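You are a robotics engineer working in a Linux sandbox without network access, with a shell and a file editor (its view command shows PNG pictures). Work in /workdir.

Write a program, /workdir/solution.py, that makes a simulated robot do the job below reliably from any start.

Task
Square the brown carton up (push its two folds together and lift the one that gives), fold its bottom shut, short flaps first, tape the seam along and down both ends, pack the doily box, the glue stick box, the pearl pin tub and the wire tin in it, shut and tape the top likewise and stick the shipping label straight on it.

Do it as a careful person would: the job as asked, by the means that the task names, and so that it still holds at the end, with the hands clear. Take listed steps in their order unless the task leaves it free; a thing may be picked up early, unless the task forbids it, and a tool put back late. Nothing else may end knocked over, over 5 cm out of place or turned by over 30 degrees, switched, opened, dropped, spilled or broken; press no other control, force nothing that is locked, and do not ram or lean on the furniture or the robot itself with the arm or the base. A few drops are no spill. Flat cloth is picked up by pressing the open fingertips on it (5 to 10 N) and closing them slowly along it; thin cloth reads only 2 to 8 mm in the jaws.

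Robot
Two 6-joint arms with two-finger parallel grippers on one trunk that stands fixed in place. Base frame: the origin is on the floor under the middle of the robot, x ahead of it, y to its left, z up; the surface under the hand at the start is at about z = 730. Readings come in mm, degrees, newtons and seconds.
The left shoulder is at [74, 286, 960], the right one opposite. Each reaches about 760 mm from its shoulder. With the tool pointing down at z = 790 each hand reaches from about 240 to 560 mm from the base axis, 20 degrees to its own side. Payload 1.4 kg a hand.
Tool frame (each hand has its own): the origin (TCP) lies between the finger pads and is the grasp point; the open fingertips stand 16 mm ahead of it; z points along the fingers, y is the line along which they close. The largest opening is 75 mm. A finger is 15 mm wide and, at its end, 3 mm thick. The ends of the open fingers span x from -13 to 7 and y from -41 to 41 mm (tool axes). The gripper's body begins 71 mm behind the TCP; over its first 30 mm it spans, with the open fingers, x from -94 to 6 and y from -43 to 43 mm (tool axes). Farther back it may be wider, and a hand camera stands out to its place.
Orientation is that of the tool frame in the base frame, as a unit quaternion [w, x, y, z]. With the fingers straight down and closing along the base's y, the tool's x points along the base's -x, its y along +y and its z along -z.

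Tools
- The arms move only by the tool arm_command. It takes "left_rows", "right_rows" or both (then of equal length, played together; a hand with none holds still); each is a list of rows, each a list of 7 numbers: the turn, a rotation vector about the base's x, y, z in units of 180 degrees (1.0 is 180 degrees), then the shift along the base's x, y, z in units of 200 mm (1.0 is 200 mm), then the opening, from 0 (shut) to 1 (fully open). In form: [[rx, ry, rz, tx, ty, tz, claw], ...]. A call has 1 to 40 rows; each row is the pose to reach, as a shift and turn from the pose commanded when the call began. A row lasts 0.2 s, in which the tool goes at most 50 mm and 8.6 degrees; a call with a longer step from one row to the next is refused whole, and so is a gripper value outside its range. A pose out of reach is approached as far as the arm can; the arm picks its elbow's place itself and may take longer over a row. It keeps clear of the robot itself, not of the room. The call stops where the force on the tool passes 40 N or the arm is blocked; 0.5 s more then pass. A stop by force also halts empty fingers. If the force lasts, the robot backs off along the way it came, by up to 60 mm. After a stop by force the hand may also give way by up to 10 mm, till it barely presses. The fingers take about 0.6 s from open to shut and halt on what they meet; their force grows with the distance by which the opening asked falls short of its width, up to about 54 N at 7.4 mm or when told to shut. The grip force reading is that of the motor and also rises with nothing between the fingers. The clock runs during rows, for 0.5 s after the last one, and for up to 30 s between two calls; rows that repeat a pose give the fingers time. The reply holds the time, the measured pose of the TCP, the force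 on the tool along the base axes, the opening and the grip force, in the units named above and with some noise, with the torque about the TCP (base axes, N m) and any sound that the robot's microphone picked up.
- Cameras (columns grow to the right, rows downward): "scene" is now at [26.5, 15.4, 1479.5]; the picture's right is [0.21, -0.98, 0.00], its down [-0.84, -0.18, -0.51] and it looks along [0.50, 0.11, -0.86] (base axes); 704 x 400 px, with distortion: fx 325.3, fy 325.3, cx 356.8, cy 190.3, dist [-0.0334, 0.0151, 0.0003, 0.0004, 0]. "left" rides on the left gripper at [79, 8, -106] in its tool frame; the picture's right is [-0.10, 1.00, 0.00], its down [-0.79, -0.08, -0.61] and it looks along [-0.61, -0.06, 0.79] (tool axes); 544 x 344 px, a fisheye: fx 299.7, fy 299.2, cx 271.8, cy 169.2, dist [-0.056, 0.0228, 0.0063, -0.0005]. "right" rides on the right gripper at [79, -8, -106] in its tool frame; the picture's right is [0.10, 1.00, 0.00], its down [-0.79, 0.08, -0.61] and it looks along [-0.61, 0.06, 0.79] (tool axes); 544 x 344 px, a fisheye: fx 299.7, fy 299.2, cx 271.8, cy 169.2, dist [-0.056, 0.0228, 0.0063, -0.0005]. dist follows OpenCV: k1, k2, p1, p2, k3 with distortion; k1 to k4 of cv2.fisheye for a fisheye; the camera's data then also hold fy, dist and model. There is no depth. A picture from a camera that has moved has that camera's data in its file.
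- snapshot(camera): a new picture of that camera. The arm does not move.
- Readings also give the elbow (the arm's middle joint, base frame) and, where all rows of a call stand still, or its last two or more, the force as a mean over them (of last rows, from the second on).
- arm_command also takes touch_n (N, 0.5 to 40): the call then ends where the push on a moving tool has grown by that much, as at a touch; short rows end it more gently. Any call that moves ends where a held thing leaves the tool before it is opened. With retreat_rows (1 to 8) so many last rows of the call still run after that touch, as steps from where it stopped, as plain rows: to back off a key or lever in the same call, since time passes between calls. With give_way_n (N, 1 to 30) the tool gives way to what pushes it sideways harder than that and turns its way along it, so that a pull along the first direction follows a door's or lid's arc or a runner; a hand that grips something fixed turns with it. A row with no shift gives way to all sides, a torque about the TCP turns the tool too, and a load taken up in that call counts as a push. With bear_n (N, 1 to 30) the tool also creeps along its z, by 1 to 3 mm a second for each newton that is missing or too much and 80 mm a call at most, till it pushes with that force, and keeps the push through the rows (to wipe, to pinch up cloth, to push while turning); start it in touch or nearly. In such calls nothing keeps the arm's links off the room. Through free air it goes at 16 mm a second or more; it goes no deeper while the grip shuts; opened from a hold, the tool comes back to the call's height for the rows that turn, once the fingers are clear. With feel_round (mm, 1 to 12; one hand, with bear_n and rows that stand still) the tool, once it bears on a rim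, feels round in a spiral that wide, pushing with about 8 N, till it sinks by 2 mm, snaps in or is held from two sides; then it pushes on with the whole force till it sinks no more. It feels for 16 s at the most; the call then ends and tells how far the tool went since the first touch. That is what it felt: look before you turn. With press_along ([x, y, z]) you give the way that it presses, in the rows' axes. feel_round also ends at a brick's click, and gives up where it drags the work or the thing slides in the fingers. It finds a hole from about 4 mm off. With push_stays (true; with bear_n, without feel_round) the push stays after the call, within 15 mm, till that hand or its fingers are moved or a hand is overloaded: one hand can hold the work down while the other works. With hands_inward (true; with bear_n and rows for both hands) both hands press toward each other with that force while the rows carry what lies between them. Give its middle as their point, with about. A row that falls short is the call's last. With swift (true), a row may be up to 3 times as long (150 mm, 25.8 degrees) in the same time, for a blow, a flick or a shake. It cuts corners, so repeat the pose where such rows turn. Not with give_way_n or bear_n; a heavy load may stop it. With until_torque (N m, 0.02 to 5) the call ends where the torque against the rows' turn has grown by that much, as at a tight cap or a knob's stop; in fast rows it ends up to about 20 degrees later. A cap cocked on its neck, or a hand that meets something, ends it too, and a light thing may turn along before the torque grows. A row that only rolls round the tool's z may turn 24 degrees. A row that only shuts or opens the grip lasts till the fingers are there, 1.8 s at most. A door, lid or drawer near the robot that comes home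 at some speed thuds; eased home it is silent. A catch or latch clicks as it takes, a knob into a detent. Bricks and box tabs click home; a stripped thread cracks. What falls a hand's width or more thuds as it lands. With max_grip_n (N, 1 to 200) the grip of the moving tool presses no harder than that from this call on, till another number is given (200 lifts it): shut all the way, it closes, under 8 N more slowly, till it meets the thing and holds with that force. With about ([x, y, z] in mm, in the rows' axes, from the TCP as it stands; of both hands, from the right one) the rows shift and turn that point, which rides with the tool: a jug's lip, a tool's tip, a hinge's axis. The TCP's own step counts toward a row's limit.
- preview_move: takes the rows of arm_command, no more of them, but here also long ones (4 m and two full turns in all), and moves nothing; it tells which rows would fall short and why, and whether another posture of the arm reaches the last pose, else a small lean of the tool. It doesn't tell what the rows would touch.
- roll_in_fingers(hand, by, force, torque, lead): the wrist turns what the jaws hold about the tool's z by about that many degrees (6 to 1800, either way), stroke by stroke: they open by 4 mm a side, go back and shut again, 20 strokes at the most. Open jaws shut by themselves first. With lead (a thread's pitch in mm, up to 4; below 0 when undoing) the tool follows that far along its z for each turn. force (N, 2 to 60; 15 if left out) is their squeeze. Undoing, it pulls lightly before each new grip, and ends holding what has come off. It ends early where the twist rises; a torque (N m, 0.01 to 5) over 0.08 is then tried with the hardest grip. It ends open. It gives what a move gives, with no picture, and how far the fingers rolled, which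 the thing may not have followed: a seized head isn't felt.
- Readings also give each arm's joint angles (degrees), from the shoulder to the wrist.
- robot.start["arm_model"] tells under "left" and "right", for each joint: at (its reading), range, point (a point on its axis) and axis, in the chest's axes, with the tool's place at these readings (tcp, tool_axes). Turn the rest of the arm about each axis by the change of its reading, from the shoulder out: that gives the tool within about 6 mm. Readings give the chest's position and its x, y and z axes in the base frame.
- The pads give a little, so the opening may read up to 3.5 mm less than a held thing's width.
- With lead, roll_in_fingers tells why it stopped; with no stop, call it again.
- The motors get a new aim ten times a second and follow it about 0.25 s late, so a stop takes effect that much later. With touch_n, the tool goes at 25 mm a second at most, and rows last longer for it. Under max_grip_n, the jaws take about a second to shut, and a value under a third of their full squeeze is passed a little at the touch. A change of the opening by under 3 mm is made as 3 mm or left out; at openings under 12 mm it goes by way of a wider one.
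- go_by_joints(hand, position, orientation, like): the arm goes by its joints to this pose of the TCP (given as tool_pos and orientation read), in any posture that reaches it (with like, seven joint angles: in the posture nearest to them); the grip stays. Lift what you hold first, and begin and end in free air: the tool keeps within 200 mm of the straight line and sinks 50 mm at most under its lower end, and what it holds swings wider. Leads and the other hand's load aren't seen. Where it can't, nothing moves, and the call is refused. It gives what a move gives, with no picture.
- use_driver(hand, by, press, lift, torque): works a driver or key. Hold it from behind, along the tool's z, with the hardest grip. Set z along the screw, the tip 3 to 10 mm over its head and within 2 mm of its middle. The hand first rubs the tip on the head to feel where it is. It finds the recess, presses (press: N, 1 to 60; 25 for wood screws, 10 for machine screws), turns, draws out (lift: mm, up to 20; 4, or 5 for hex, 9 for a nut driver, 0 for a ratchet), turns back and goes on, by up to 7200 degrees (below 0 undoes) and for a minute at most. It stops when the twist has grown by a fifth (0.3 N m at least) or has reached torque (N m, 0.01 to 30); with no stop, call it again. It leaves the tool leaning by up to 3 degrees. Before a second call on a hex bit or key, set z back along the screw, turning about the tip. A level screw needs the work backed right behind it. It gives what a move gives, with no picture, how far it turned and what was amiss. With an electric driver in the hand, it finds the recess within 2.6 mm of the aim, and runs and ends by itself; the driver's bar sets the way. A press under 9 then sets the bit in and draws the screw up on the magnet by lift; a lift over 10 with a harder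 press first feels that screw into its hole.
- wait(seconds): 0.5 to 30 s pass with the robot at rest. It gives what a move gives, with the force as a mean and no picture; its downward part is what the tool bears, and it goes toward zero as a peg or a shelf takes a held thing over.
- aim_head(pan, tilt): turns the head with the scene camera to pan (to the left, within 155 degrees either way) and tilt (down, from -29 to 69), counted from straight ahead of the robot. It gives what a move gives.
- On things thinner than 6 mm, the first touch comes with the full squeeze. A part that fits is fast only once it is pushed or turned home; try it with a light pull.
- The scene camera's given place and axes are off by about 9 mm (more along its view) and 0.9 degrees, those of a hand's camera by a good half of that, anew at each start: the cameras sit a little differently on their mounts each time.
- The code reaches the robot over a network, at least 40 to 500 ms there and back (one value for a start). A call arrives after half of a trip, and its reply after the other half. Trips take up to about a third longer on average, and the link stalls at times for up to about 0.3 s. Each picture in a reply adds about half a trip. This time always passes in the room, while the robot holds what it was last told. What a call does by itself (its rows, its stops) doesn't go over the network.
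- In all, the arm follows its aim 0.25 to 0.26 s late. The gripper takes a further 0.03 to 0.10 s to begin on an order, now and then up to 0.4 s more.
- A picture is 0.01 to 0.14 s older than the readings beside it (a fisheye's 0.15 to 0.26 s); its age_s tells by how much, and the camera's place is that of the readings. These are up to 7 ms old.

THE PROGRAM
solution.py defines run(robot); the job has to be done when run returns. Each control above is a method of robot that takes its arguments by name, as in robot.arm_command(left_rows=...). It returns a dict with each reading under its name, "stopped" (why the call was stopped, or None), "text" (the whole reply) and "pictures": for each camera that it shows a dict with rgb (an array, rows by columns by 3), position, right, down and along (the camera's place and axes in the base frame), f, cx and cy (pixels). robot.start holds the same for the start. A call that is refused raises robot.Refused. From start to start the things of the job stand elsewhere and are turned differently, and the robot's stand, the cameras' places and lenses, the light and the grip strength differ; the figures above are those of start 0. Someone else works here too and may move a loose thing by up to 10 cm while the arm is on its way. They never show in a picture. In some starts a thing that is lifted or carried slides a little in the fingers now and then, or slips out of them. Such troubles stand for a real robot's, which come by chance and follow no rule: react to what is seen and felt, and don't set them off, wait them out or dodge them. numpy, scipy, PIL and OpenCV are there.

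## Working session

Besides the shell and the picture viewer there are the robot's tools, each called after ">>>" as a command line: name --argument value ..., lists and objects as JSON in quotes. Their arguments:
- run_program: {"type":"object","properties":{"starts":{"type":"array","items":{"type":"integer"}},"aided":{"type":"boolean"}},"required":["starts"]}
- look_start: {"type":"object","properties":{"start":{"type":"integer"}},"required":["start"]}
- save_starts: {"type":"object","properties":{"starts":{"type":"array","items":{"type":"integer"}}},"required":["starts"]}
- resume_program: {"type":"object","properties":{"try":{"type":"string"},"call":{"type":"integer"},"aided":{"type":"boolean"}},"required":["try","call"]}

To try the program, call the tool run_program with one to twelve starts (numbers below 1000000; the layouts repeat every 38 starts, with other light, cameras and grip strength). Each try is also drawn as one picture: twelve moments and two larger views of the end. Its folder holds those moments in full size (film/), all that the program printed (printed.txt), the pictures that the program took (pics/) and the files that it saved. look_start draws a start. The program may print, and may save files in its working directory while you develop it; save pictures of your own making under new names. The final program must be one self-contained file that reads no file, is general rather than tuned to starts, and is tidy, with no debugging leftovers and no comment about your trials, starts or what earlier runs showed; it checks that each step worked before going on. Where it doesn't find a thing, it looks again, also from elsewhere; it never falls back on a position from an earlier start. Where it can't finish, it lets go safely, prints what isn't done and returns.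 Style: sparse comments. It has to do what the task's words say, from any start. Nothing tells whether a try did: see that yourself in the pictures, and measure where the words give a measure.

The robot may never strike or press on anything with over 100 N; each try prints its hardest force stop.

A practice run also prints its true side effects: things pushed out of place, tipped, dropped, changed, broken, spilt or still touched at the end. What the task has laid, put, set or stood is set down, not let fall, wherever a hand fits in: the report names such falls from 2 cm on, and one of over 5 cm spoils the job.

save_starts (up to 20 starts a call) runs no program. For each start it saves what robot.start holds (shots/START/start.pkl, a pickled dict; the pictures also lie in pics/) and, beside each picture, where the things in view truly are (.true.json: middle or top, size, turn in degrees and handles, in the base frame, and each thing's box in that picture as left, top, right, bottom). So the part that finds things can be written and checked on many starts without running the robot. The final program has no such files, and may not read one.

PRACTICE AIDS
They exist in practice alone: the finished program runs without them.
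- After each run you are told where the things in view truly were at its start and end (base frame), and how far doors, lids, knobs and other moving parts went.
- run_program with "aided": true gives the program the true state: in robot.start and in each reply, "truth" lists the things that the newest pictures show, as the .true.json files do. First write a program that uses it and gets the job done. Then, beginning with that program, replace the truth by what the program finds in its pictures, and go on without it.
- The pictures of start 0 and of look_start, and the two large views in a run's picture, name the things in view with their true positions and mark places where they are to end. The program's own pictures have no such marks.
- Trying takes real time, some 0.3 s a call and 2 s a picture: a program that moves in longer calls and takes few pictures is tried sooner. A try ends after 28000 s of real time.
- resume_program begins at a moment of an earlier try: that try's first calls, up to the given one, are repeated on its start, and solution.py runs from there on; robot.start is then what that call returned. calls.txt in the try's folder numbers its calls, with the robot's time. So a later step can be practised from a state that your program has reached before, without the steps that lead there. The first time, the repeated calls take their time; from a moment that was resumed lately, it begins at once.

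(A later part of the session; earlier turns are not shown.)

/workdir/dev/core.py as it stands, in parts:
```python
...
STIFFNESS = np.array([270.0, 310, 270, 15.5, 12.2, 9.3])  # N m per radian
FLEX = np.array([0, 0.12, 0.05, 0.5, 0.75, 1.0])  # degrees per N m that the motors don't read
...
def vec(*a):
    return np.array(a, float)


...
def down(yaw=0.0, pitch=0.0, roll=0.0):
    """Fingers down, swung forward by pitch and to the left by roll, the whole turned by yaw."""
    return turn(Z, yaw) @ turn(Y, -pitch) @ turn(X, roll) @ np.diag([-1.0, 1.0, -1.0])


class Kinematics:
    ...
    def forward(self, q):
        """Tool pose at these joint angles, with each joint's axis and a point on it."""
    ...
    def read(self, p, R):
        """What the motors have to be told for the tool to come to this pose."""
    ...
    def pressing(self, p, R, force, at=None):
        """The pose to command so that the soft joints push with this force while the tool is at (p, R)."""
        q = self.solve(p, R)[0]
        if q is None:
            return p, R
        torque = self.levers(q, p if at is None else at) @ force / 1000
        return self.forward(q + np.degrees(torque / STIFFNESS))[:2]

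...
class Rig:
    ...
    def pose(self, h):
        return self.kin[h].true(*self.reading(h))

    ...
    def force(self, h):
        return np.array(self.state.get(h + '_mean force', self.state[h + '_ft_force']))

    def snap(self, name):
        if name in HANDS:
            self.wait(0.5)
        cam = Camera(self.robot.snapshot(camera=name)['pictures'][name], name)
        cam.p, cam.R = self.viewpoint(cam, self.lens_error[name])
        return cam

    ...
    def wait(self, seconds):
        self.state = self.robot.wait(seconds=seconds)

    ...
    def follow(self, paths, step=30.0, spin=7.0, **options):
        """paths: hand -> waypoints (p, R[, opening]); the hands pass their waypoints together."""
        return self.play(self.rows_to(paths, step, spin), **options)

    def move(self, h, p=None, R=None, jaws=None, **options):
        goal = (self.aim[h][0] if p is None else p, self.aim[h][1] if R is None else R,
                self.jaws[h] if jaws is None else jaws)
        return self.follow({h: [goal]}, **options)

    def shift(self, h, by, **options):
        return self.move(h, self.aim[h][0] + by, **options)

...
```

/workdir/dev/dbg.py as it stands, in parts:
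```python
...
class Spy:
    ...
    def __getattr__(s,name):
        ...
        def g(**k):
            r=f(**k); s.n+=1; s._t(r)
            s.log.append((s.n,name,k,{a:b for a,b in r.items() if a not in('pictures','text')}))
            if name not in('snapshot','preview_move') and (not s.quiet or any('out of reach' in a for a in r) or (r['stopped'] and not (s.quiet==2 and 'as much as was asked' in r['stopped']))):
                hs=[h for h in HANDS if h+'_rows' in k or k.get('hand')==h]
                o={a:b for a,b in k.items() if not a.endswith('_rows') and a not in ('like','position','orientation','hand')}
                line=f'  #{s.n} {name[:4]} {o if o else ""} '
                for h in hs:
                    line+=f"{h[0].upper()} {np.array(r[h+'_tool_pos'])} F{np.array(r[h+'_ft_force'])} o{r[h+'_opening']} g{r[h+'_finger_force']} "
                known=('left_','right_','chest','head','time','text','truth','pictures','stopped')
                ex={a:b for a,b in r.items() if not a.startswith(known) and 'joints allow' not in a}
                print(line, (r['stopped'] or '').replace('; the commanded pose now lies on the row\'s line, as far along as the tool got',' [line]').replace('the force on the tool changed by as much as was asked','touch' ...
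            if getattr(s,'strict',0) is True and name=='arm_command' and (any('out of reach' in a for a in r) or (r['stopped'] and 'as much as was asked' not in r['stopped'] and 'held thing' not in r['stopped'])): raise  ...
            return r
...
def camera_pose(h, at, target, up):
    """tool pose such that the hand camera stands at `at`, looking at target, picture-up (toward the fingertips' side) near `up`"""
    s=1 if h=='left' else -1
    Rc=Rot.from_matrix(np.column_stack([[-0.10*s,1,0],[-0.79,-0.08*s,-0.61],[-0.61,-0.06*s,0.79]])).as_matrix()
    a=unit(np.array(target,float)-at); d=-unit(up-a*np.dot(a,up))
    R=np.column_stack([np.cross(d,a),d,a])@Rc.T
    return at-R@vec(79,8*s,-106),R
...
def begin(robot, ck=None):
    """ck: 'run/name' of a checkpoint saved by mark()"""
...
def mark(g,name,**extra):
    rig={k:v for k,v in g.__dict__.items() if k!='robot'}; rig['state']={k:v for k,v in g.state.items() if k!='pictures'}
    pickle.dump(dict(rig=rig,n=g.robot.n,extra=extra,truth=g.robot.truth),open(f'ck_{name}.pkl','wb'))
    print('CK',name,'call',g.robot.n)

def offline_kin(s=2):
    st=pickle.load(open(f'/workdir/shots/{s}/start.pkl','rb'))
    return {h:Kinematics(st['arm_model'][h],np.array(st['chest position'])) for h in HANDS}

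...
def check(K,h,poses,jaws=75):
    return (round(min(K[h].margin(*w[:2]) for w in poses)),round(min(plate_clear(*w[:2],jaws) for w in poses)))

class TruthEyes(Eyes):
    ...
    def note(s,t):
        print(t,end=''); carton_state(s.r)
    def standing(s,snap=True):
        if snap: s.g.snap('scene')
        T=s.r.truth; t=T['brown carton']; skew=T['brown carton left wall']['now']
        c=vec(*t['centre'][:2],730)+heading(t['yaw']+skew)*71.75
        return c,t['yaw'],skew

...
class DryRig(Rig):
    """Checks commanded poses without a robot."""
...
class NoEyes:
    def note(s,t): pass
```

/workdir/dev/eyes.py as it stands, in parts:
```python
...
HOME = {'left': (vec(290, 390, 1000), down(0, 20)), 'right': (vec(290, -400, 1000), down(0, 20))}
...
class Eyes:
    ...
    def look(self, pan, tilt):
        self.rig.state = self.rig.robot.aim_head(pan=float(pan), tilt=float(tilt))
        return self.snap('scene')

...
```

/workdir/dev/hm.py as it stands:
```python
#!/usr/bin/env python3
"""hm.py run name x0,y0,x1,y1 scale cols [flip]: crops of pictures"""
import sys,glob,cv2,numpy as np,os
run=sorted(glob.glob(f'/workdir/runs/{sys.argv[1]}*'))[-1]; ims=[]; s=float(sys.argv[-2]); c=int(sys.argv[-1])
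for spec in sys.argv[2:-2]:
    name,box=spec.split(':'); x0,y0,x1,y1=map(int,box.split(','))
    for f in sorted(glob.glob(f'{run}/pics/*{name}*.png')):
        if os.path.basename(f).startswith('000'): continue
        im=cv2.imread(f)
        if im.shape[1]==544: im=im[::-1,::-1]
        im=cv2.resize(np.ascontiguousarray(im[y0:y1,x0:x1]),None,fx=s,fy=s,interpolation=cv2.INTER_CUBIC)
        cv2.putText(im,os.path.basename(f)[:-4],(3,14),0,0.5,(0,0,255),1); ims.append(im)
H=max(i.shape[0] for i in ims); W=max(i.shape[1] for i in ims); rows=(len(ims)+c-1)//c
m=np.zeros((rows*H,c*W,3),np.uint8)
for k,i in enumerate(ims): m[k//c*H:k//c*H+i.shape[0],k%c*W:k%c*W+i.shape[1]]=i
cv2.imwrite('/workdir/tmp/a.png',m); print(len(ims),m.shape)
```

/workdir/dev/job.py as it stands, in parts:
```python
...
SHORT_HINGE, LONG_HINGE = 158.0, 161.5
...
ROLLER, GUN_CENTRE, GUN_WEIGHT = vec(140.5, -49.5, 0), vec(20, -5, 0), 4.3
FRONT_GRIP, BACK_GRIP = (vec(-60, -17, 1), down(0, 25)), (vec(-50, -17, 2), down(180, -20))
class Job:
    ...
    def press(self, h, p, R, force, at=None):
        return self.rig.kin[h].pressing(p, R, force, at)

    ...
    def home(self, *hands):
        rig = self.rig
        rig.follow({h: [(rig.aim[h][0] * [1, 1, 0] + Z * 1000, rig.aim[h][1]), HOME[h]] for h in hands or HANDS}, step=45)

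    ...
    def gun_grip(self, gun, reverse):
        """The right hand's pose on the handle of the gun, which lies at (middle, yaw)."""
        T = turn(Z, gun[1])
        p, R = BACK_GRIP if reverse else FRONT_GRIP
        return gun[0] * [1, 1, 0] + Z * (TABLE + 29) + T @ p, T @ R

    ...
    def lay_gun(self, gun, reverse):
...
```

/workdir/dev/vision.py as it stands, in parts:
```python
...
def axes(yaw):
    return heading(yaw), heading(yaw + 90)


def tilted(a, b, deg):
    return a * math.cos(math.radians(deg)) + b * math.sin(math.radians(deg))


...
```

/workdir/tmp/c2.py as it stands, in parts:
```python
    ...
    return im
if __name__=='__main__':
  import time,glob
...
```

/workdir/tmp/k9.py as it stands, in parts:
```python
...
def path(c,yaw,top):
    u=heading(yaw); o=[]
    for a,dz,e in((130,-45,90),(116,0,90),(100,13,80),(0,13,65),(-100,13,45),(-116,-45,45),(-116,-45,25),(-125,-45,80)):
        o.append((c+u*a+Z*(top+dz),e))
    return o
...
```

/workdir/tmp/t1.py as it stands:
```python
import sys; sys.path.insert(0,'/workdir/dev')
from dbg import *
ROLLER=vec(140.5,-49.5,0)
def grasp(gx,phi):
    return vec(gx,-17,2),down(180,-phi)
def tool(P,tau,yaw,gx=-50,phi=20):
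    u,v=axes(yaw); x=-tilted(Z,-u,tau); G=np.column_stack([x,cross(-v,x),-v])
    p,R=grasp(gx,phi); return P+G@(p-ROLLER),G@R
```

```bash
cd /workdir; python3 dev/montage.py 005 right -s 1 -c 3; cp tmp/a.png tmp/b.png; python3 dev/montage.py 004 right -s 1.5 -c 2
```

```text
/workdir/runs/005_start2 8 (1032, 1632, 3)
/workdir/runs/004_start2 3 (1032, 1632, 3)
```

View /workdir/tmp/b.png

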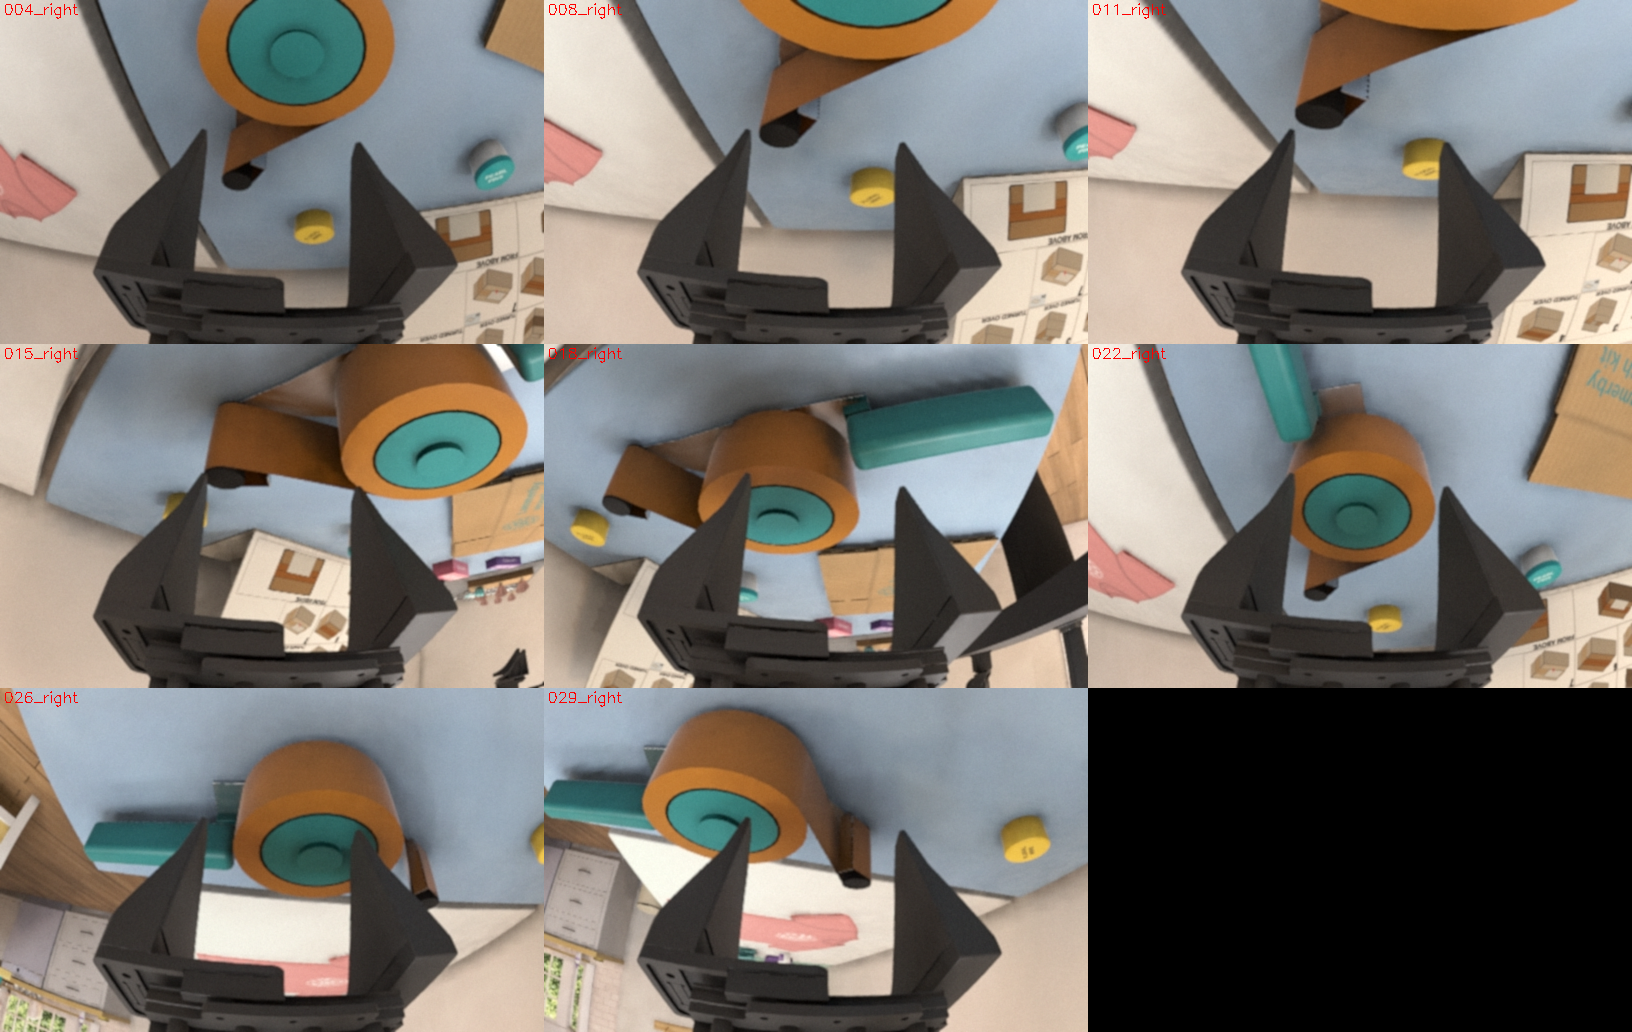

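```bash
cd /workdir; python3 - <<'E'
import re
s=open('dev/core.py').read()
s=s.replace("return self.forward(q + np.degrees(torque / STIFFNESS))[:2]","return self.forward(q + np.degrees(torque / STIFFNESS) + FLEX * torque)[:2]")
open('dev/core.py','w').write(s)
E
cat runs/056_start2/solution.py; cat runs/056_start2/printed.txt; cat tmp/d1.py
cat > solution.py <<'E'
import sys; sys.path.insert(0,'/workdir/dev'); sys.path.insert(0,'/workdir/tmp')
from dbg import *
from job import *
from t1 import tool
def test(g,j,e,c,yaw):
    u,v=axes(yaw); top=c+Z*(LONG_HINGE+BOARD/2)
    def roller():
        p,R=g.pose('right'); return p+R@BACK_GRIP[1].T@(ROLLER-BACK_GRIP[0])
    def uvz(d): return vec(d@u,d@v,d[2])
    def rep(t):
        if g.robot is None: return
        g.snap('scene'); R=g.pose('right')[1]@BACK_GRIP[1].T
        e.note(f"{t} roller {uvz(roller()-top)} F {uvz(g.force('right'))} dip {math.degrees(R[2,2]):.1f} L {uvz(g.pose('left')[0]+g.pose('left')[1][:,2]*16-top)} {uvz(g.force('left'))}")
    RL=down(yaw,42)
    def left(up,F=Z*0,jaws=56):
        tip=top-u*65+Z*up
        return (*j.press('left',tip-RL[:,2]*16-RL[:,0]*7,RL,F,tip),jaws)
    g.follow({'left':[left(120),left(50)]},step=40)
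    g.follow({'left':[left(35,-Z*2),left(15,-Z*10),left(0,-Z*16),left(0,-Z*20)]},step=8)
    rep('held')
    def right(a,z,tau,F=Z*0):
        Q=top+u*a+Z*z
        return j.press('right',*tool(Q,tau,yaw),F,Q)
    g.follow({'right':[right(190,60,-5),right(150,-50,-10)]},step=30)
    g.follow({'right':[right(130,-50,-10)]},step=10); rep('near')
    if g.robot: mark(g,'near',c=c,yaw=yaw)
    def both(*pts,step=6):
        g.follow({'right':[right(a,z,t,F) for a,z,t,F in pts],'left':[left(0,-Z*20-u*(F@u)*0.6) for a,z,t,F in pts]},step=step)
    both((116.5,-50,-10,0*Z),(116.5,-50,-10,-u*10)); g.wait(1); rep('pressed')
    both((116.5,-30,-10,-u*10)); rep('-30')
    both((116.5,-10,-10,-u*10)); rep('-10')
    both(*[(100+16.5*math.cos(math.radians(a)),-3.5+16.5*math.sin(math.radians(a)),-10+a/5,-10*tilted(u,Z,a)) for a in (0,15,30,45,60,75,90)]); rep('corner')
    both((60,13,10,-Z*10)); rep('60')
    both((10,13,10,-Z*10)); rep('10')
    if g.robot: mark(g,'mid',c=c,yaw=yaw)
    both((10,40,10,0*Z)); rep('lifted')
def run(robot):
    robot,g,ex=begin(robot,'056/up'); robot.quiet=2; robot.strict=True
    e=TruthEyes(g); j=Job(g,e)
    p,R=BACK_GRIP; g.kin['right'].load=GUN_WEIGHT,R.T@(GUN_CENTRE-p); g.aim['right']=g.pose('right')
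    try:
        e.look(-10,58); c,yaw,skew=e.standing()
        test(g,j,e,c,yaw)
    except Halt: g.snap('scene')
if __name__=='__main__':
    g=DryRig(); g.aim['right']=tool(vec(400,-400,900),20,-88); j=Job(g,NoEyes()); test(g,j,None,vec(403,-57,730),-59); print(g.worst)
E
python3 solution.py
```

```text
import sys; sys.path.insert(0,'/workdir/dev'); sys.path.insert(0,'/workdir/tmp')
from dbg import *
from job import *
from t1 import tool
def run(robot):
    robot,g,ex=begin(robot,'055/shut'); robot.quiet=2; robot.strict=True
    e=TruthEyes(g); j=Job(g,e)
    try:
        gun=e.gun()
        j.take_gun(gun,False); e.gun()
        park=(j.gun_grip(gun,False)[0]-turn(Z,58)@FRONT_GRIP[0],58)
        j.lay_gun(park,False); print(park); j.home('right'); gun=e.gun()
        j.take_gun(gun,True); e.gun()
        mark(g,'gun')
        p,R=tool(vec(430,-200,960),0,-58,-50,20)
        g.shift('right',Z*120); g.move('right',p,R); g.wait(1); e.look(-20,50); robot.show('gun')
        print(g.pose('right')[0]-p,np.degrees(rotvec(g.pose('right')[1]@R.T)),g.force('right'),g.state['right_moment'])
        mark(g,'up')
        for p2,R2 in [tool(vec(400,-50,730)+heading(-58)*s+Z*z,tau,-58,-50,20) for s,z,tau in((-117,118,50),(-117,51,50),(-117,51,25))]:
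            a,b=g.order['right']; p2,R2=g.kin['right'].read(p2,R2)
            print(robot.preview_move(right_rows=[[*map(float,rotvec(R2@b.T)/math.pi),*map(float,(p2-a)/200),0]])['text'])
    except Halt: g.snap('scene')
[ -44.     0.  -166.3] 73.9392508314306 263.99632573200716 252.2525321973994 [  60.1 -300.1  960.2] 20.00249984376952 [[-148.  -88.    2.  -88.    2. -118.]
 [ 173.  118.  175.   88.  178.  118.]]
   gun [497.0, -400.0, 759.0] 16.0 0
gun grip 21.9 [-5.4 -0.1  3.1]
   gun [487.0, -398.0, 829.0] 15.0 3
gun hang [-7.5 -4.7 -1.6] [-1.9  0.8 -0.3] [-1.1  0.6 -3. ] [-0.37, 0.14, 0.01]
(array([ 461.4, -373. ,  759. ]), 58)
   gun [461.0, -369.0, 759.0] 58.0 0
gun grip 21.9 [-3.  -1.1  5.1]
   gun [453.0, -372.0, 827.0] 58.0 3
CK gun call 160
   T teal tape gun [442.0, -243.0, 1083.0] {'yaw': 171.0, 'tilt': 87, 'size': [307.0, 125.0, 58.0]}
[-11.6  -0.5 -12.9] [ 0.3  3.9 -1.1] [-1.1 -0.6 -6. ] [0.06, -0.02, -0.01]
CK up call 165
every row is in reach
every row is in reach
every row is in reach
import sys; sys.path.insert(0,'/workdir/dev')
from dbg import *
from job import *
g=DryRig(verbose=2); j=Job(g,NoEyes())
c=vec(400,-50,730)
j.shut(c,-58,80)
[25.78223348659131, np.float64(38.178583217416104), np.float64(79.8025578449307)]
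```

>>> resume_program --try "runs/056_start2" --call 165 --aided true

```text
start 2: the program ran to its end; ended at 280 s after 24 calls; force stops 0; side effects: kit carton back bottom is still touched; kit carton front bottom is still touched; kit tape gun is still touched; picture: runs/060_start2/film.png
truly, at the start (base frame, mm): brown carton middle [386.0, 0.0, 732.0], turned -88.0 degrees; doily box middle [496.0, 194.0, 746.0], turned -64.0 degrees; brown carton inside top [347.0, -1.0, 803.0], turned -88.0 degrees; glue stick box middle [346.0, 247.0, 741.0], turned -36.0 degrees; pearl pin tub middle [630.0, -142.0, 747.0], turned 127.0 degrees; wire tin middle [788.0, -315.0, 743.0], turned 159.0 degrees; shipping label middle [539.0, 330.0, 805.0], turned -91.0 degrees; doily ruffle middle [202.0, 558.0, 769.0], turned -16.0 degrees; doily ruffle middle [285.0, 574.0, 769.0], turned 31.0 degrees; doily ruffle middle [186.0, 643.0, 769.0], turned -157.0 degrees; doily ruffle middle [268.0, 659.0, 769.0], turned -110.0 degrees; ribbon bow middle [390.0, 595.0, 762.0], turned 101.0 degrees; teal tape gun middle [497.0, -400.0, 759.0], turned 16.0 degrees; pick board middle [277.0, 617.0, 743.0], turned -79.0 degrees; doily ruffle middle [351.0, 675.0, 769.0], turned -63.0 degrees; brown carton right bottom flap middle [315.0, -173.0, 734.0], turned to -0.0 degrees (shut 90.0, open 0.0)
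truly, at the end (base frame, mm): brown carton middle [345.0, -92.0, 846.0], turned -59.0 degrees; doily box middle [496.0, 194.0, 746.0], turned -64.0 degrees; brown carton inside top [406.0, -55.0, 886.0], turned -59.0 degrees; glue stick box middle [346.0, 247.0, 741.0], turned -36.0 degrees; pearl pin tub middle [630.0, -142.0, 747.0], turned 127.0 degrees; wire tin middle [788.0, -315.0, 743.0], turned 159.0 degrees; shipping label middle [539.0, 330.0, 805.0], turned -91.0 degrees; brown carton left bottom flap middle [372.0, -2.0, 888.0], turned to 90.0 degrees (shut 90.0, open 0.0); brown carton left wall middle [355.0, 29.0, 846.0], turned to 87.3 degrees (shut 90.0, open 0.0); teal tape gun middle [420.0, -88.0, 1084.0], turned -50.0 degrees; brown carton front bottom flap middle [375.0, -74.0, 892.0], turned to 90.3 degrees (shut 90.0, open 0.0); brown carton back bottom flap middle [440.0, -42.0, 892.0], turned to 90.3 degrees (shut 90.0, open 0.0); brown carton back wall middle [471.0, -23.0, 846.0], turned to 92.7 degrees (shut 90.0, open 0.0); brown carton right bottom flap middle [443.0, -114.0, 888.0], turned to 90.2 degrees (shut 90.0, open 0.0); brown carton left top flap middle [355.0, 29.0, 769.0], turned to 0.0 degrees (shut 90.0, open 0.0); brown carton front top flap middle [344.0, -93.0, 765.0], turned to -1.0 degrees (shut 90.0, open 0.0)
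truly, parts that move: brown carton right bottom flap turns from 90 (shut) to 0 (open) degrees: -0 at the start, -0 to 90.2 on the way, 90.2 at the end; brown carton front bottom flap turns from 90 (shut) to 0 (open) degrees: 52.5 at the start, 52.5 to 90.3 on the way, 90.3 at the end; brown carton right wall turns from 90 (shut) to 0 (open) degrees: 87.3 at the start, 87.3 to 87.3 on the way, 87.3 at the end; brown carton right top flap turns from 90 (shut) to 0 (open) degrees: -0 at the start, -0 to -0 on the way, -0 at the end; brown carton front top flap turns from 90 (shut) to 0 (open) degrees: 1.6 at the start, -1 to 1.6 on the way, -1 at the end; brown carton back bottom flap turns from 90 (shut) to 0 (open) degrees: 50.3 at the start, 50.3 to 90.4 on the way, 90.3 at the end; brown carton left bottom flap turns from 90 (shut) to 0 (open) degrees: 88.6 at the start, 88.6 to 90 on the way, 90 at the end; brown carton left wall turns from 90 (shut) to 0 (open) degrees: 87.3 at the start, 87.3 to 87.3 on the way, 87.3 at the end
held roller [118.7 -73.4  53. ] F [-0.7 -0.2 -4.9] dip 3.8 L [-73.   -1.6  -7.9] [-9.7 -2.8 31.6]   T c[344, -93, 846] y-59 t90 bbf=90 fbf=90 lbf=90 lw=87 rbf=90
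near roller [122.5  -6.7 -49.3] F [ 1.3  1.3 -4.5] dip 0.6 L [-72.8  -1.3  -7.8] [-8.7 -1.4 31.8]   T c[344, -93, 846] y-59 t90 bbf=90 fbf=90 lbf=90 lw=87 rbf=90
CK near call 174
pressed roller [ 96.9  -7.8 -46.7] F [12.7  0.1 -2.9] dip 0.9 L [-70.   -1.4  -6.1] [-12.3  -0.2  31.2]   T c[345, -92, 846] y-59 t90 bbf=90 fbf=90 lbf=90 lw=87 rbf=90
-30 roller [ 96.9  -9.4 -30.1] F [10.7 -0.1 -6. ] dip 1.5 L [-70.   -1.4  -6.1] [-12.   -0.5  30.9]   T c[345, -92, 846] y-59 t90 bbf=90 fbf=90 lbf=90 lw=87 rbf=90
-10 roller [ 96.8  -9.9 -10.3] F [12.1 -0.1 -6.6] dip 1.4 L [-70.   -1.4  -6.1] [-13.4  -0.8  30.3]   T c[345, -92, 846] y-59 t90 bbf=90 fbf=90 lbf=90 lw=87 rbf=90
corner roller [106.4 -53.9 -25.7] F [ 3.   1.3 -3.6] dip 9.4 L [-72.4  -0.8  -7.5] [-7.4 -0.9 29.8]   T c[344, -93, 846] y-59 t90 bbf=90 fbf=90 lbf=90 lw=87 rbf=90
60 roller [102.7 -64.9 -24.4] F [ 6.2  1.9 -2.2] dip 10.6 L [-72.4  -0.8  -7.5] [-7.9 -0.9 30.9]   T c[344, -93, 846] y-59 t90 bbf=90 fbf=90 lbf=90 lw=87 rbf=90
10 roller [ 94.3 -76.1 -17.4] F [11.9  0.4 -4. ] dip 11.8 L [-72.5  -0.7  -7.5] [-7.6 -0.4 32.2]   T c[344, -93, 846] y-59 t90 bbf=90 fbf=90 lbf=90 lw=87 rbf=90
CK mid call 187
lifted roller [ 5.8 -4.6 43. ] F [ 0.5 -1.7 -5.4] dip 0.1 L [-72.3  -0.5  -7.3] [-5.4  0.3 30.2]   T c[345, -92, 846] y-59 t90 bbf=90 fbf=90 lbf=90 lw=87 rbf=90
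```

```bash
cd /workdir; python3 dev/hm.py 060 scene:240,40,520,280 1.6 4
```

```text
12 (1152, 1792, 3)
```

View /workdir/tmp/a.png

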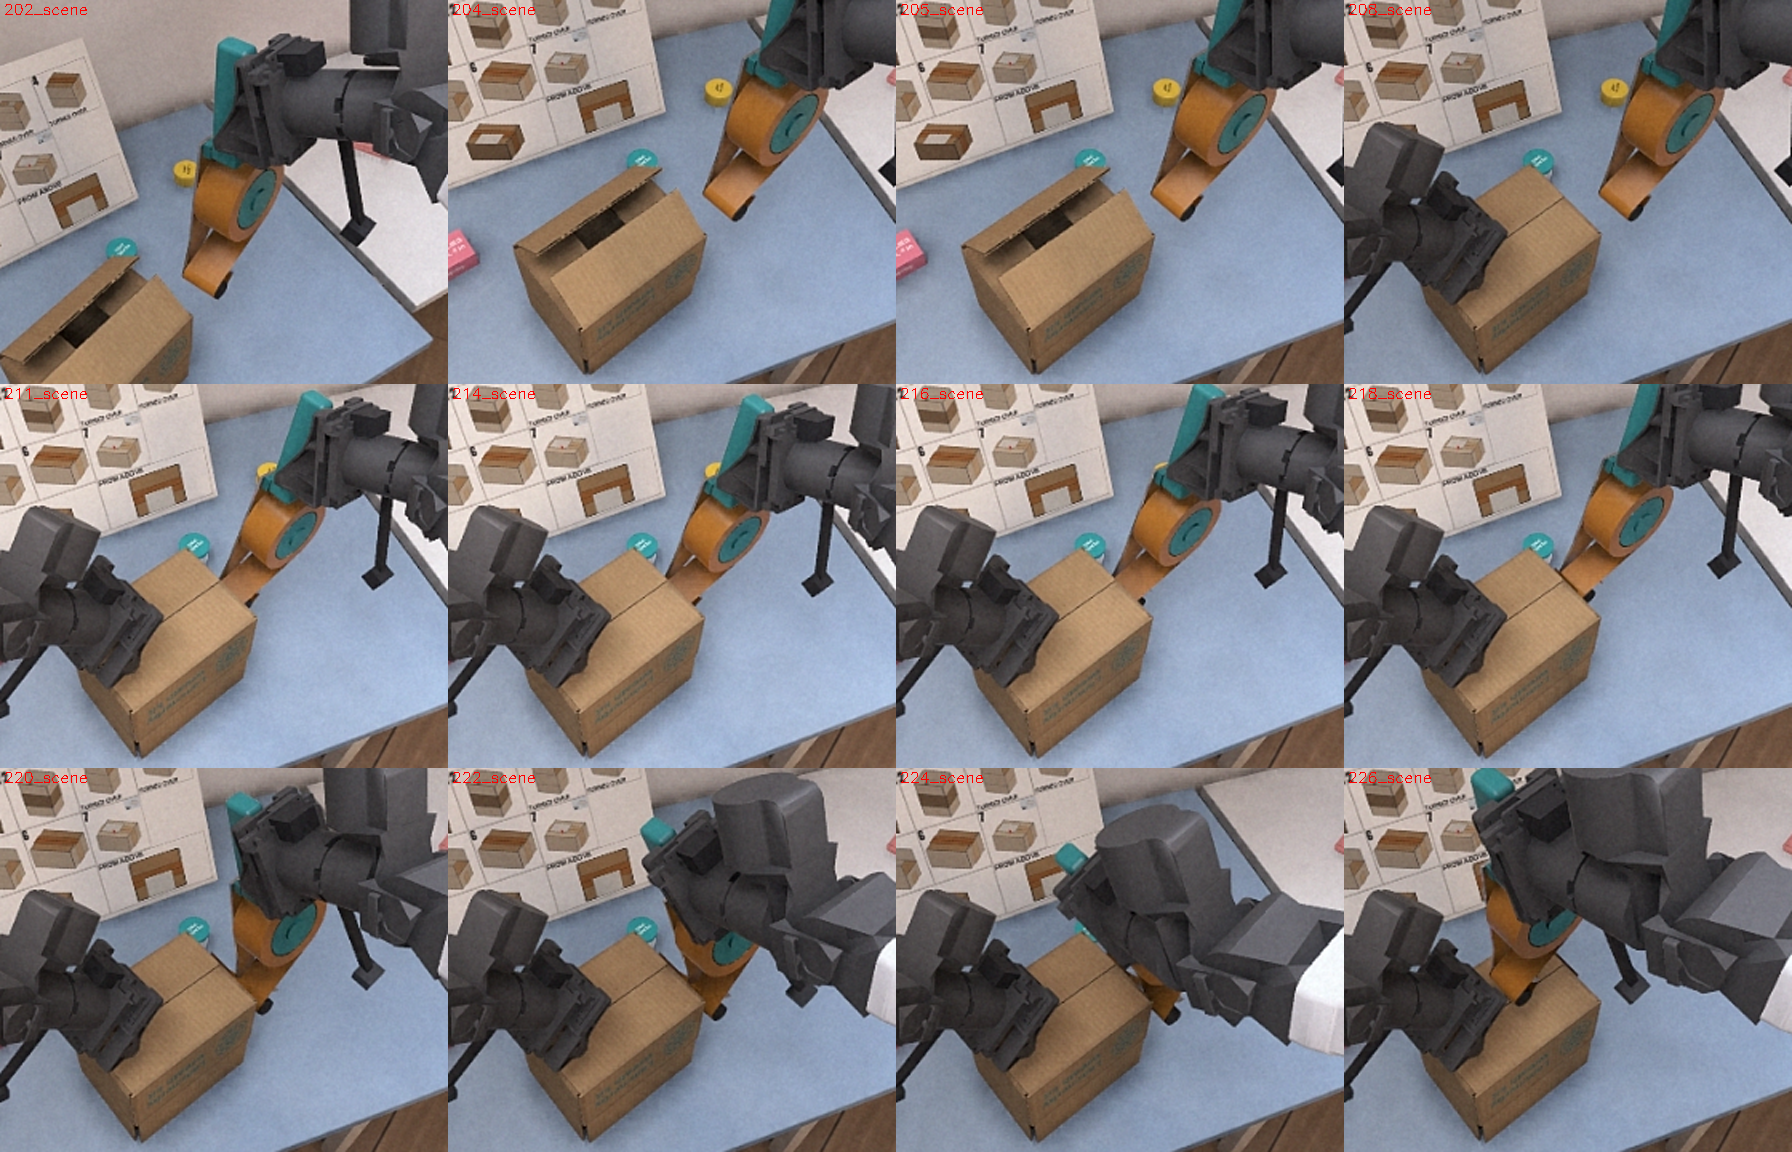

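```bash
cd /workdir; python3 dev/hm.py 060 218_scene:330,120,450,230 220_scene:330,120,450,230 222_scene:330,120,450,230 226_scene:330,120,450,230 4 4
```

```text
4 (440, 1920, 3)
```

View /workdir/tmp/a.png

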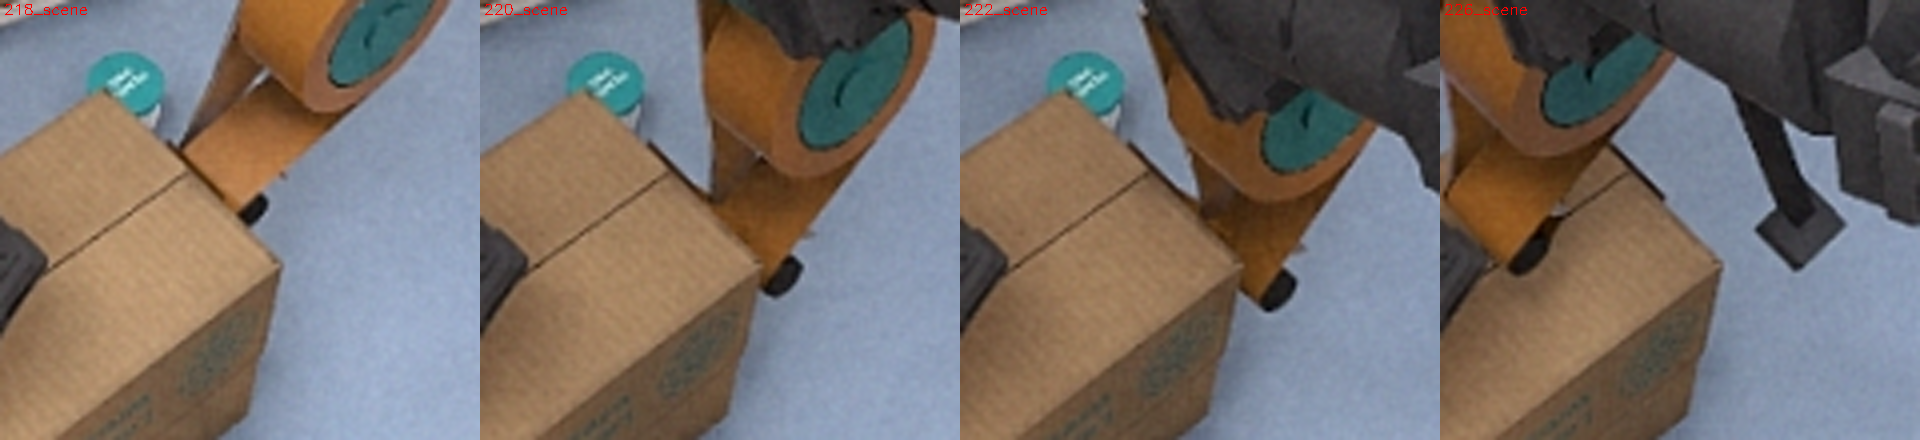

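```bash
cd /workdir; cp solution.py tmp/tape1.py; cat > solution.py <<'E'
import sys; sys.path.insert(0,'/workdir/dev'); sys.path.insert(0,'/workdir/tmp')
from dbg import *
from job import *
from t1 import tool
def run(robot):
    robot,g,ex=begin(robot,'060/mid'); robot.quiet=2; robot.strict=True
    e=TruthEyes(g); j=Job(g,e); c,yaw=ex['c'],ex['yaw']; u,v=axes(yaw); top=c+Z*163
    try:
        print(g.state['text'])
        g.move('right',*tool(top+u*10+Z*40,10,yaw),step=6); print(g.state['text'])
        g.move('right',*tool(top+u*180+Z*60,0,yaw)); g.snap('scene')
        park=(vec(461,-373,759),58); p,R=j.gun_grip(park,True)
        g.move('right',p+Z*200,R); j.lay_gun(park,True); g.shift('right',Z*100)
        g.move('right',*camera_pose('right',top+u*260-v*60+Z*110,top+u*20-Z*160,-Z),75); g.snap('right')
        j.home('right'); e.look(-25,55)
    except Halt: g.snap('scene')
E
python3 - <<'E'
import sys; sys.path.insert(0,'/workdir/dev')
from dbg import *
K=offline_kin(); c=vec(403,-57,730); u,v=axes(-59); top=c+Z*163
for a,b,z in ((260,-60,110),(260,-120,110),(240,-150,80),(260,-100,60),(220,-180,60)):
  for t in (top+u*20-Z*160,top+u*100+Z*20,top+Z*40+u*50):
    print(a,b,z,check(K,'right',[camera_pose('right',top+u*a+v*b+Z*z,t,-Z)]),camera_pose('right',top+u*a+v*b+Z*z,t,-Z)[0])
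E
```

```text
260 -60 110 (20, 223) [ 459.6 -226.6  904.1]
260 -60 110 (11, 241) [ 464.2 -196.4  939.6]
260 -60 110 (2, 229) [ 452.7 -189.6  960.7]
260 -120 110 (24, 207) [ 426.8 -250.   907.7]
260 -120 110 (21, 223) [ 446.2 -222.3  946.9]
260 -120 110 (14, 211) [ 431.1 -215.   964.3]
240 -150 80 (33, 182) [ 403.4 -243.   882.9]
240 -150 80 (36, 204) [ 432.7 -218.3  934. ]
240 -150 80 (29, 189) [ 414.4 -210.7  949.5]
260 -100 60 (31, 213) [ 436.5 -232.6  866. ]
260 -100 60 (25, 232) [ 453.3 -202.2  923.7]
260 -100 60 (14, 221) [ 438.3 -200.2  939.7]
220 -180 60 (40, 159) [ 381.2 -238.8  867.7]
220 -180 60 (50, 168) [ 417.4 -220.8  927. ]
220 -180 60 (42, 167) [ 397.4 -211.3  940.4]
```

```bash
cd /workdir; sed -i 's/top+u\*260-v\*60+Z\*110,top+u\*20-Z\*160/top+u*260-v*100+Z*60,top+u*100+Z*20/' solution.py
```

```text
(no output)
```

>>> resume_program --try "runs/060_start2" --call 187 --aided true

```text
start 2: the program ran to its end; ended at 300 s after 13 calls; force stops 0; side effects: kit carton back bottom is still touched; kit carton front bottom is still touched; picture: runs/061_start2/film.png
truly, at the start (base frame, mm): brown carton middle [386.0, 0.0, 732.0], turned -88.0 degrees; doily box middle [496.0, 194.0, 746.0], turned -64.0 degrees; brown carton inside top [347.0, -1.0, 803.0], turned -88.0 degrees; glue stick box middle [346.0, 247.0, 741.0], turned -36.0 degrees; pearl pin tub middle [630.0, -142.0, 747.0], turned 127.0 degrees; wire tin middle [788.0, -315.0, 743.0], turned 159.0 degrees; shipping label middle [539.0, 330.0, 805.0], turned -91.0 degrees; doily ruffle middle [202.0, 558.0, 769.0], turned -16.0 degrees; doily ruffle middle [285.0, 574.0, 769.0], turned 31.0 degrees; doily ruffle middle [186.0, 643.0, 769.0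], turned -157.0 degrees; doily ruffle middle [268.0, 659.0, 769.0], turned -110.0 degrees; ribbon bow middle [390.0, 595.0, 762.0], turned 101.0 degrees; teal tape gun middle [497.0, -400.0, 759.0], turned 16.0 degrees; pick board middle [277.0, 617.0, 743.0], turned -79.0 degrees; doily ruffle middle [351.0, 675.0, 769.0], turned -63.0 degrees; brown carton right bottom flap middle [315.0, -173.0, 734.0], turned to -0.0 degrees (shut 90.0, open 0.0)
truly, at the end (base frame, mm): brown carton middle [345.0, -93.0, 846.0], turned -59.0 degrees; doily box middle [496.0, 194.0, 746.0], turned -64.0 degrees; brown carton inside top [406.0, -56.0, 886.0], turned -59.0 degrees; glue stick box middle [346.0, 247.0, 741.0], turned -36.0 degrees; pearl pin tub middle [630.0, -142.0, 747.0], turned 127.0 degrees; wire tin middle [788.0, -315.0, 743.0], turned 159.0 degrees; shipping label middle [539.0, 330.0, 805.0], turned -91.0 degrees; brown carton left bottom flap middle [372.0, -2.0, 888.0], turned to 90.0 degrees (shut 90.0, open 0.0); brown carton left wall middle [355.0, 29.0, 846.0], turned to 87.3 degrees (shut 90.0, open 0.0); brown carton front bottom flap middle [375.0, -74.0, 892.0], turned to 90.3 degrees (shut 90.0, open 0.0); brown carton back bottom flap middle [440.0, -42.0, 892.0], turned to 90.3 degrees (shut 90.0, open 0.0); brown carton back wall middle [471.0, -24.0, 846.0], turned to 92.7 degrees (shut 90.0, open 0.0); brown carton right bottom flap middle [444.0, -114.0, 888.0], turned to 90.2 degrees (shut 90.0, open 0.0); brown carton left top flap middle [355.0, 29.0, 769.0], turned to 0.0 degrees (shut 90.0, open 0.0); brown carton front top flap middle [344.0, -93.0, 765.0], turned to -1.0 degrees (shut 90.0, open 0.0); brown carton back top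 flap middle [469.0, -25.0, 765.0], turned to 3.2 degrees (shut 90.0, open 0.0)
truly, parts that move: brown carton right bottom flap turns from 90 (shut) to 0 (open) degrees: -0 at the start, -0 to 90.2 on the way, 90.2 at the end; brown carton front bottom flap turns from 90 (shut) to 0 (open) degrees: 52.5 at the start, 52.5 to 90.4 on the way, 90.3 at the end; brown carton back bottom flap turns from 90 (shut) to 0 (open) degrees: 50.3 at the start, 50.3 to 90.4 on the way, 90.3 at the end; brown carton right wall turns from 90 (shut) to 0 (open) degrees: 87.3 at the start, 87.3 to 87.3 on the way, 87.3 at the end; brown carton left bottom flap turns from 90 (shut) to 0 (open) degrees: 88.6 at the start, 88.6 to 90 on the way, 90 at the end; brown carton left wall turns from 90 (shut) to 0 (open) degrees: 87.3 at the start, 87.3 to 87.3 on the way, 87.3 at the end; brown carton back wall turns from 90 (shut) to 0 (open) degrees: 92.7 at the start, 92.7 to 92.7 on the way, 92.7 at the end; brown carton left top flap turns from 90 (shut) to 0 (open) degrees: 0 at the start, 0 to 0 on the way, 0 at the end
taken
time: 280.2
left_tool_pos: [369.9, 17.8, 889.3]
left_orientation: [0.256, 0.468, 0.833, -0.148]
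left_ft_force: [-2.8, 4.7, 31.3]
left_moment: [-0.19, -0.21, -0.01]
left_opening: 55.5
left_finger_force: 0.1
left_joint angles: [39.6, 16.0, 0.0, 111.2, 20.0, 79.0, -15.9]
left_elbow: [132.0, 241.1, 1214.1]
right_tool_pos: [398.2, -67.5, 1138.0]
right_orientation: [0.588, -0.259, 0.759, 0.102]
right_ft_force: [0.1, -0.6, -6.6]
right_moment: [0.16, 0.07, -0.05]
right_opening: 21.9
right_finger_force: 55.9
right_joint angles: [39.2, -16.4, 0.0, 112.0, 11.3, 100.1, -5.9]
right_elbow: [17.8, -334.9, 1213.1]
right joints allow a turn about the tool's z of: [120.0, -110.0]
chest position: [-0.3, 0.0, 960.2]
chest axes: [[1.0, 0.0, 0.0004], [0.0, 1.0, -0.0001], [-0.0004, 0.0001, 1.0]]
head pan, tilt: [-10.0, 57.9]
heard: snap
gun hang [-2.8 -0.2  4. ] [-0.  -0.2  0.1] [-0.6 -0.3 -3.2] [-0.3, 0.1, 0.0]
  #199 arm_  R [ 446.4 -394.5  950.1] F[ 1.4 -1.2 -1.3] o57.8 g0.2   {'right hand out of reach, approached as far as the arm can': 'row 4 (row 4: joint 6 at its end (1 is at the shoulder); short by 5.0 mm and 3.0 degrees)'}
```

```bash
cd /workdir; python3 - <<'E'
s=open('dev/dbg.py').read()
s=s.replace("            if name not in('snapshot','preview_move') and (","            if r.get('heard'): print(f'  #{s.n} HEARD',r['heard'])\n            if name not in('snapshot','preview_move') and (")
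open('dev/dbg.py','w').write(s)
s=open('solution.py').read()
s=s.replace("print(g.state['text'])\n        g.move","g.move").replace("; print(g.state['text'])","").replace("g.shift('right',Z*100)","g.move('right',vec(330,-350,920),down(120,0))")
open('solution.py','w').write(s)
E
```

```text
(no output)
```

>>> resume_program --try "runs/060_start2" --call 187 --aided true

```text
start 2: the program ran to its end; ended at 299 s after 12 calls; force stops 0; side effects: kit carton back bottom is still touched; kit carton front bottom is still touched; picture: runs/062_start2/film.png
truly, at the start (base frame, mm): brown carton middle [386.0, 0.0, 732.0], turned -88.0 degrees; doily box middle [496.0, 194.0, 746.0], turned -64.0 degrees; brown carton inside top [347.0, -1.0, 803.0], turned -88.0 degrees; glue stick box middle [346.0, 247.0, 741.0], turned -36.0 degrees; pearl pin tub middle [630.0, -142.0, 747.0], turned 127.0 degrees; wire tin middle [788.0, -315.0, 743.0], turned 159.0 degrees; shipping label middle [539.0, 330.0, 805.0], turned -91.0 degrees; doily ruffle middle [202.0, 558.0, 769.0], turned -16.0 degrees; doily ruffle middle [285.0, 574.0, 769.0], turned 31.0 degrees; doily ruffle middle [186.0, 643.0, 769.0], turned -157.0 degrees; doily ruffle middle [268.0, 659.0, 769.0], turned -110.0 degrees; ribbon bow middle [390.0, 595.0, 762.0], turned 101.0 degrees; teal tape gun middle [497.0, -400.0, 759.0], turned 16.0 degrees; pick board middle [277.0, 617.0, 743.0], turned -79.0 degrees; doily ruffle middle [351.0, 675.0, 769.0], turned -63.0 degrees; brown carton right bottom flap middle [315.0, -173.0, 734.0], turned to -0.0 degrees (shut 90.0, open 0.0)
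truly, at the end (base frame, mm): brown carton middle [345.0, -93.0, 846.0], turned -59.0 degrees; doily box middle [496.0, 194.0, 746.0], turned -64.0 degrees; brown carton inside top [406.0, -55.0, 886.0], turned -59.0 degrees; glue stick box middle [346.0, 247.0, 741.0], turned -36.0 degrees; pearl pin tub middle [630.0, -142.0, 747.0], turned 127.0 degrees; wire tin middle [788.0, -315.0, 743.0], turned 159.0 degrees; shipping label middle [539.0, 330.0, 805.0], turned -91.0 degrees; brown carton left bottom flap middle [372.0, -2.0, 888.0], turned to 90.0 degrees (shut 90.0, open 0.0); brown carton left wall middle [355.0, 29.0, 846.0], turned to 87.3 degrees (shut 90.0, open 0.0); brown carton front bottom flap middle [375.0, -74.0, 892.0], turned to 90.3 degrees (shut 90.0, open 0.0); brown carton back bottom flap middle [440.0, -42.0, 892.0], turned to 90.3 degrees (shut 90.0, open 0.0); brown carton back wall middle [471.0, -24.0, 846.0], turned to 92.7 degrees (shut 90.0, open 0.0); teal tape gun middle [459.0, -370.0, 759.0], turned 58.0 degrees; brown carton right bottom flap middle [444.0, -114.0, 888.0], turned to 90.2 degrees (shut 90.0, open 0.0); brown carton left top flap middle [355.0, 29.0, 769.0], turned to 0.0 degrees (shut 90.0, open 0.0); brown carton front top flap middle [344.0, -93.0, 765.0], turned to -1.0 degrees (shut 90.0, open 0.0)
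truly, parts that move: brown carton right bottom flap turns from 90 (shut) to 0 (open) degrees: -0 at the start, -0 to 90.2 on the way, 90.2 at the end; brown carton left bottom flap turns from 90 (shut) to 0 (open) degrees: 90 at the start, 90 to 90 on the way, 90 at the end; brown carton left wall turns from 90 (shut) to 0 (open) degrees: 87.3 at the start, 87.3 to 87.3 on the way, 87.3 at the end; brown carton front bottom flap turns from 90 (shut) to 0 (open) degrees: 90.3 at the start, 90.3 to 90.4 on the way, 90.3 at the end; brown carton back bottom flap turns from 90 (shut) to 0 (open) degrees: 90.3 at the start, 90.3 to 90.3 on the way, 90.3 at the end; brown carton back wall turns from 90 (shut) to 0 (open) degrees: 92.7 at the start, 92.7 to 92.7 on the way, 92.7 at the end; brown carton left top flap turns from 90 (shut) to 0 (open) degrees: 0 at the start, 0 to 0 on the way, 0 at the end; brown carton front top flap turns from 90 (shut) to 0 (open) degrees: -0.8 at the start, -1.1 to -0.8 on the way, -1 at the end
  #188 HEARD snap
gun hang [-2.4 -0.3  4. ] [-0.2  0.1  0.4] [ 0.3 -0.2 -3.4] [-0.31, 0.14, -0.01]
  #198 arm_  R [ 417.7 -411.9  869.7] F[0.2 0.4 0.2] o54.7 g0.1   {'right hand out of reach, approached as far as the arm can': 'row 5 (row 5: joint 6 at its end (1 is at the shoulder); short by 10.0 mm and 7.0 degrees)'}
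```

```bash
cd /workdir; sed -i 's/down(120,0)/down(-80,0)/' solution.py; python3 - <<'E'
import sys; sys.path.insert(0,'/workdir/dev')
from dbg import *
c=vec(403,-57,730); u,v=axes(-59); top=c+Z*163
g=DryRig(verbose=2); g.aim['right']=vec(420,-410,850),down(238,-20); g.move('right',vec(330,-350,920),down(-80,0)); g.move('right',*camera_pose('right',top+u*260-v*100+Z*60,top+u*100+Z*20,-Z),75); print(g.aim['right'][1].round(2).tolist()); g.move('right',*HOME['right'])
E
```

```text
    {'r': 26} gap 533 plate 109
    {'r': 25} gap 502 plate 113
[[-0.11, -0.99, 0.01], [-0.76, 0.09, 0.65], [-0.64, 0.07, -0.76]]
    {'r': 25} gap 496 plate 129
```

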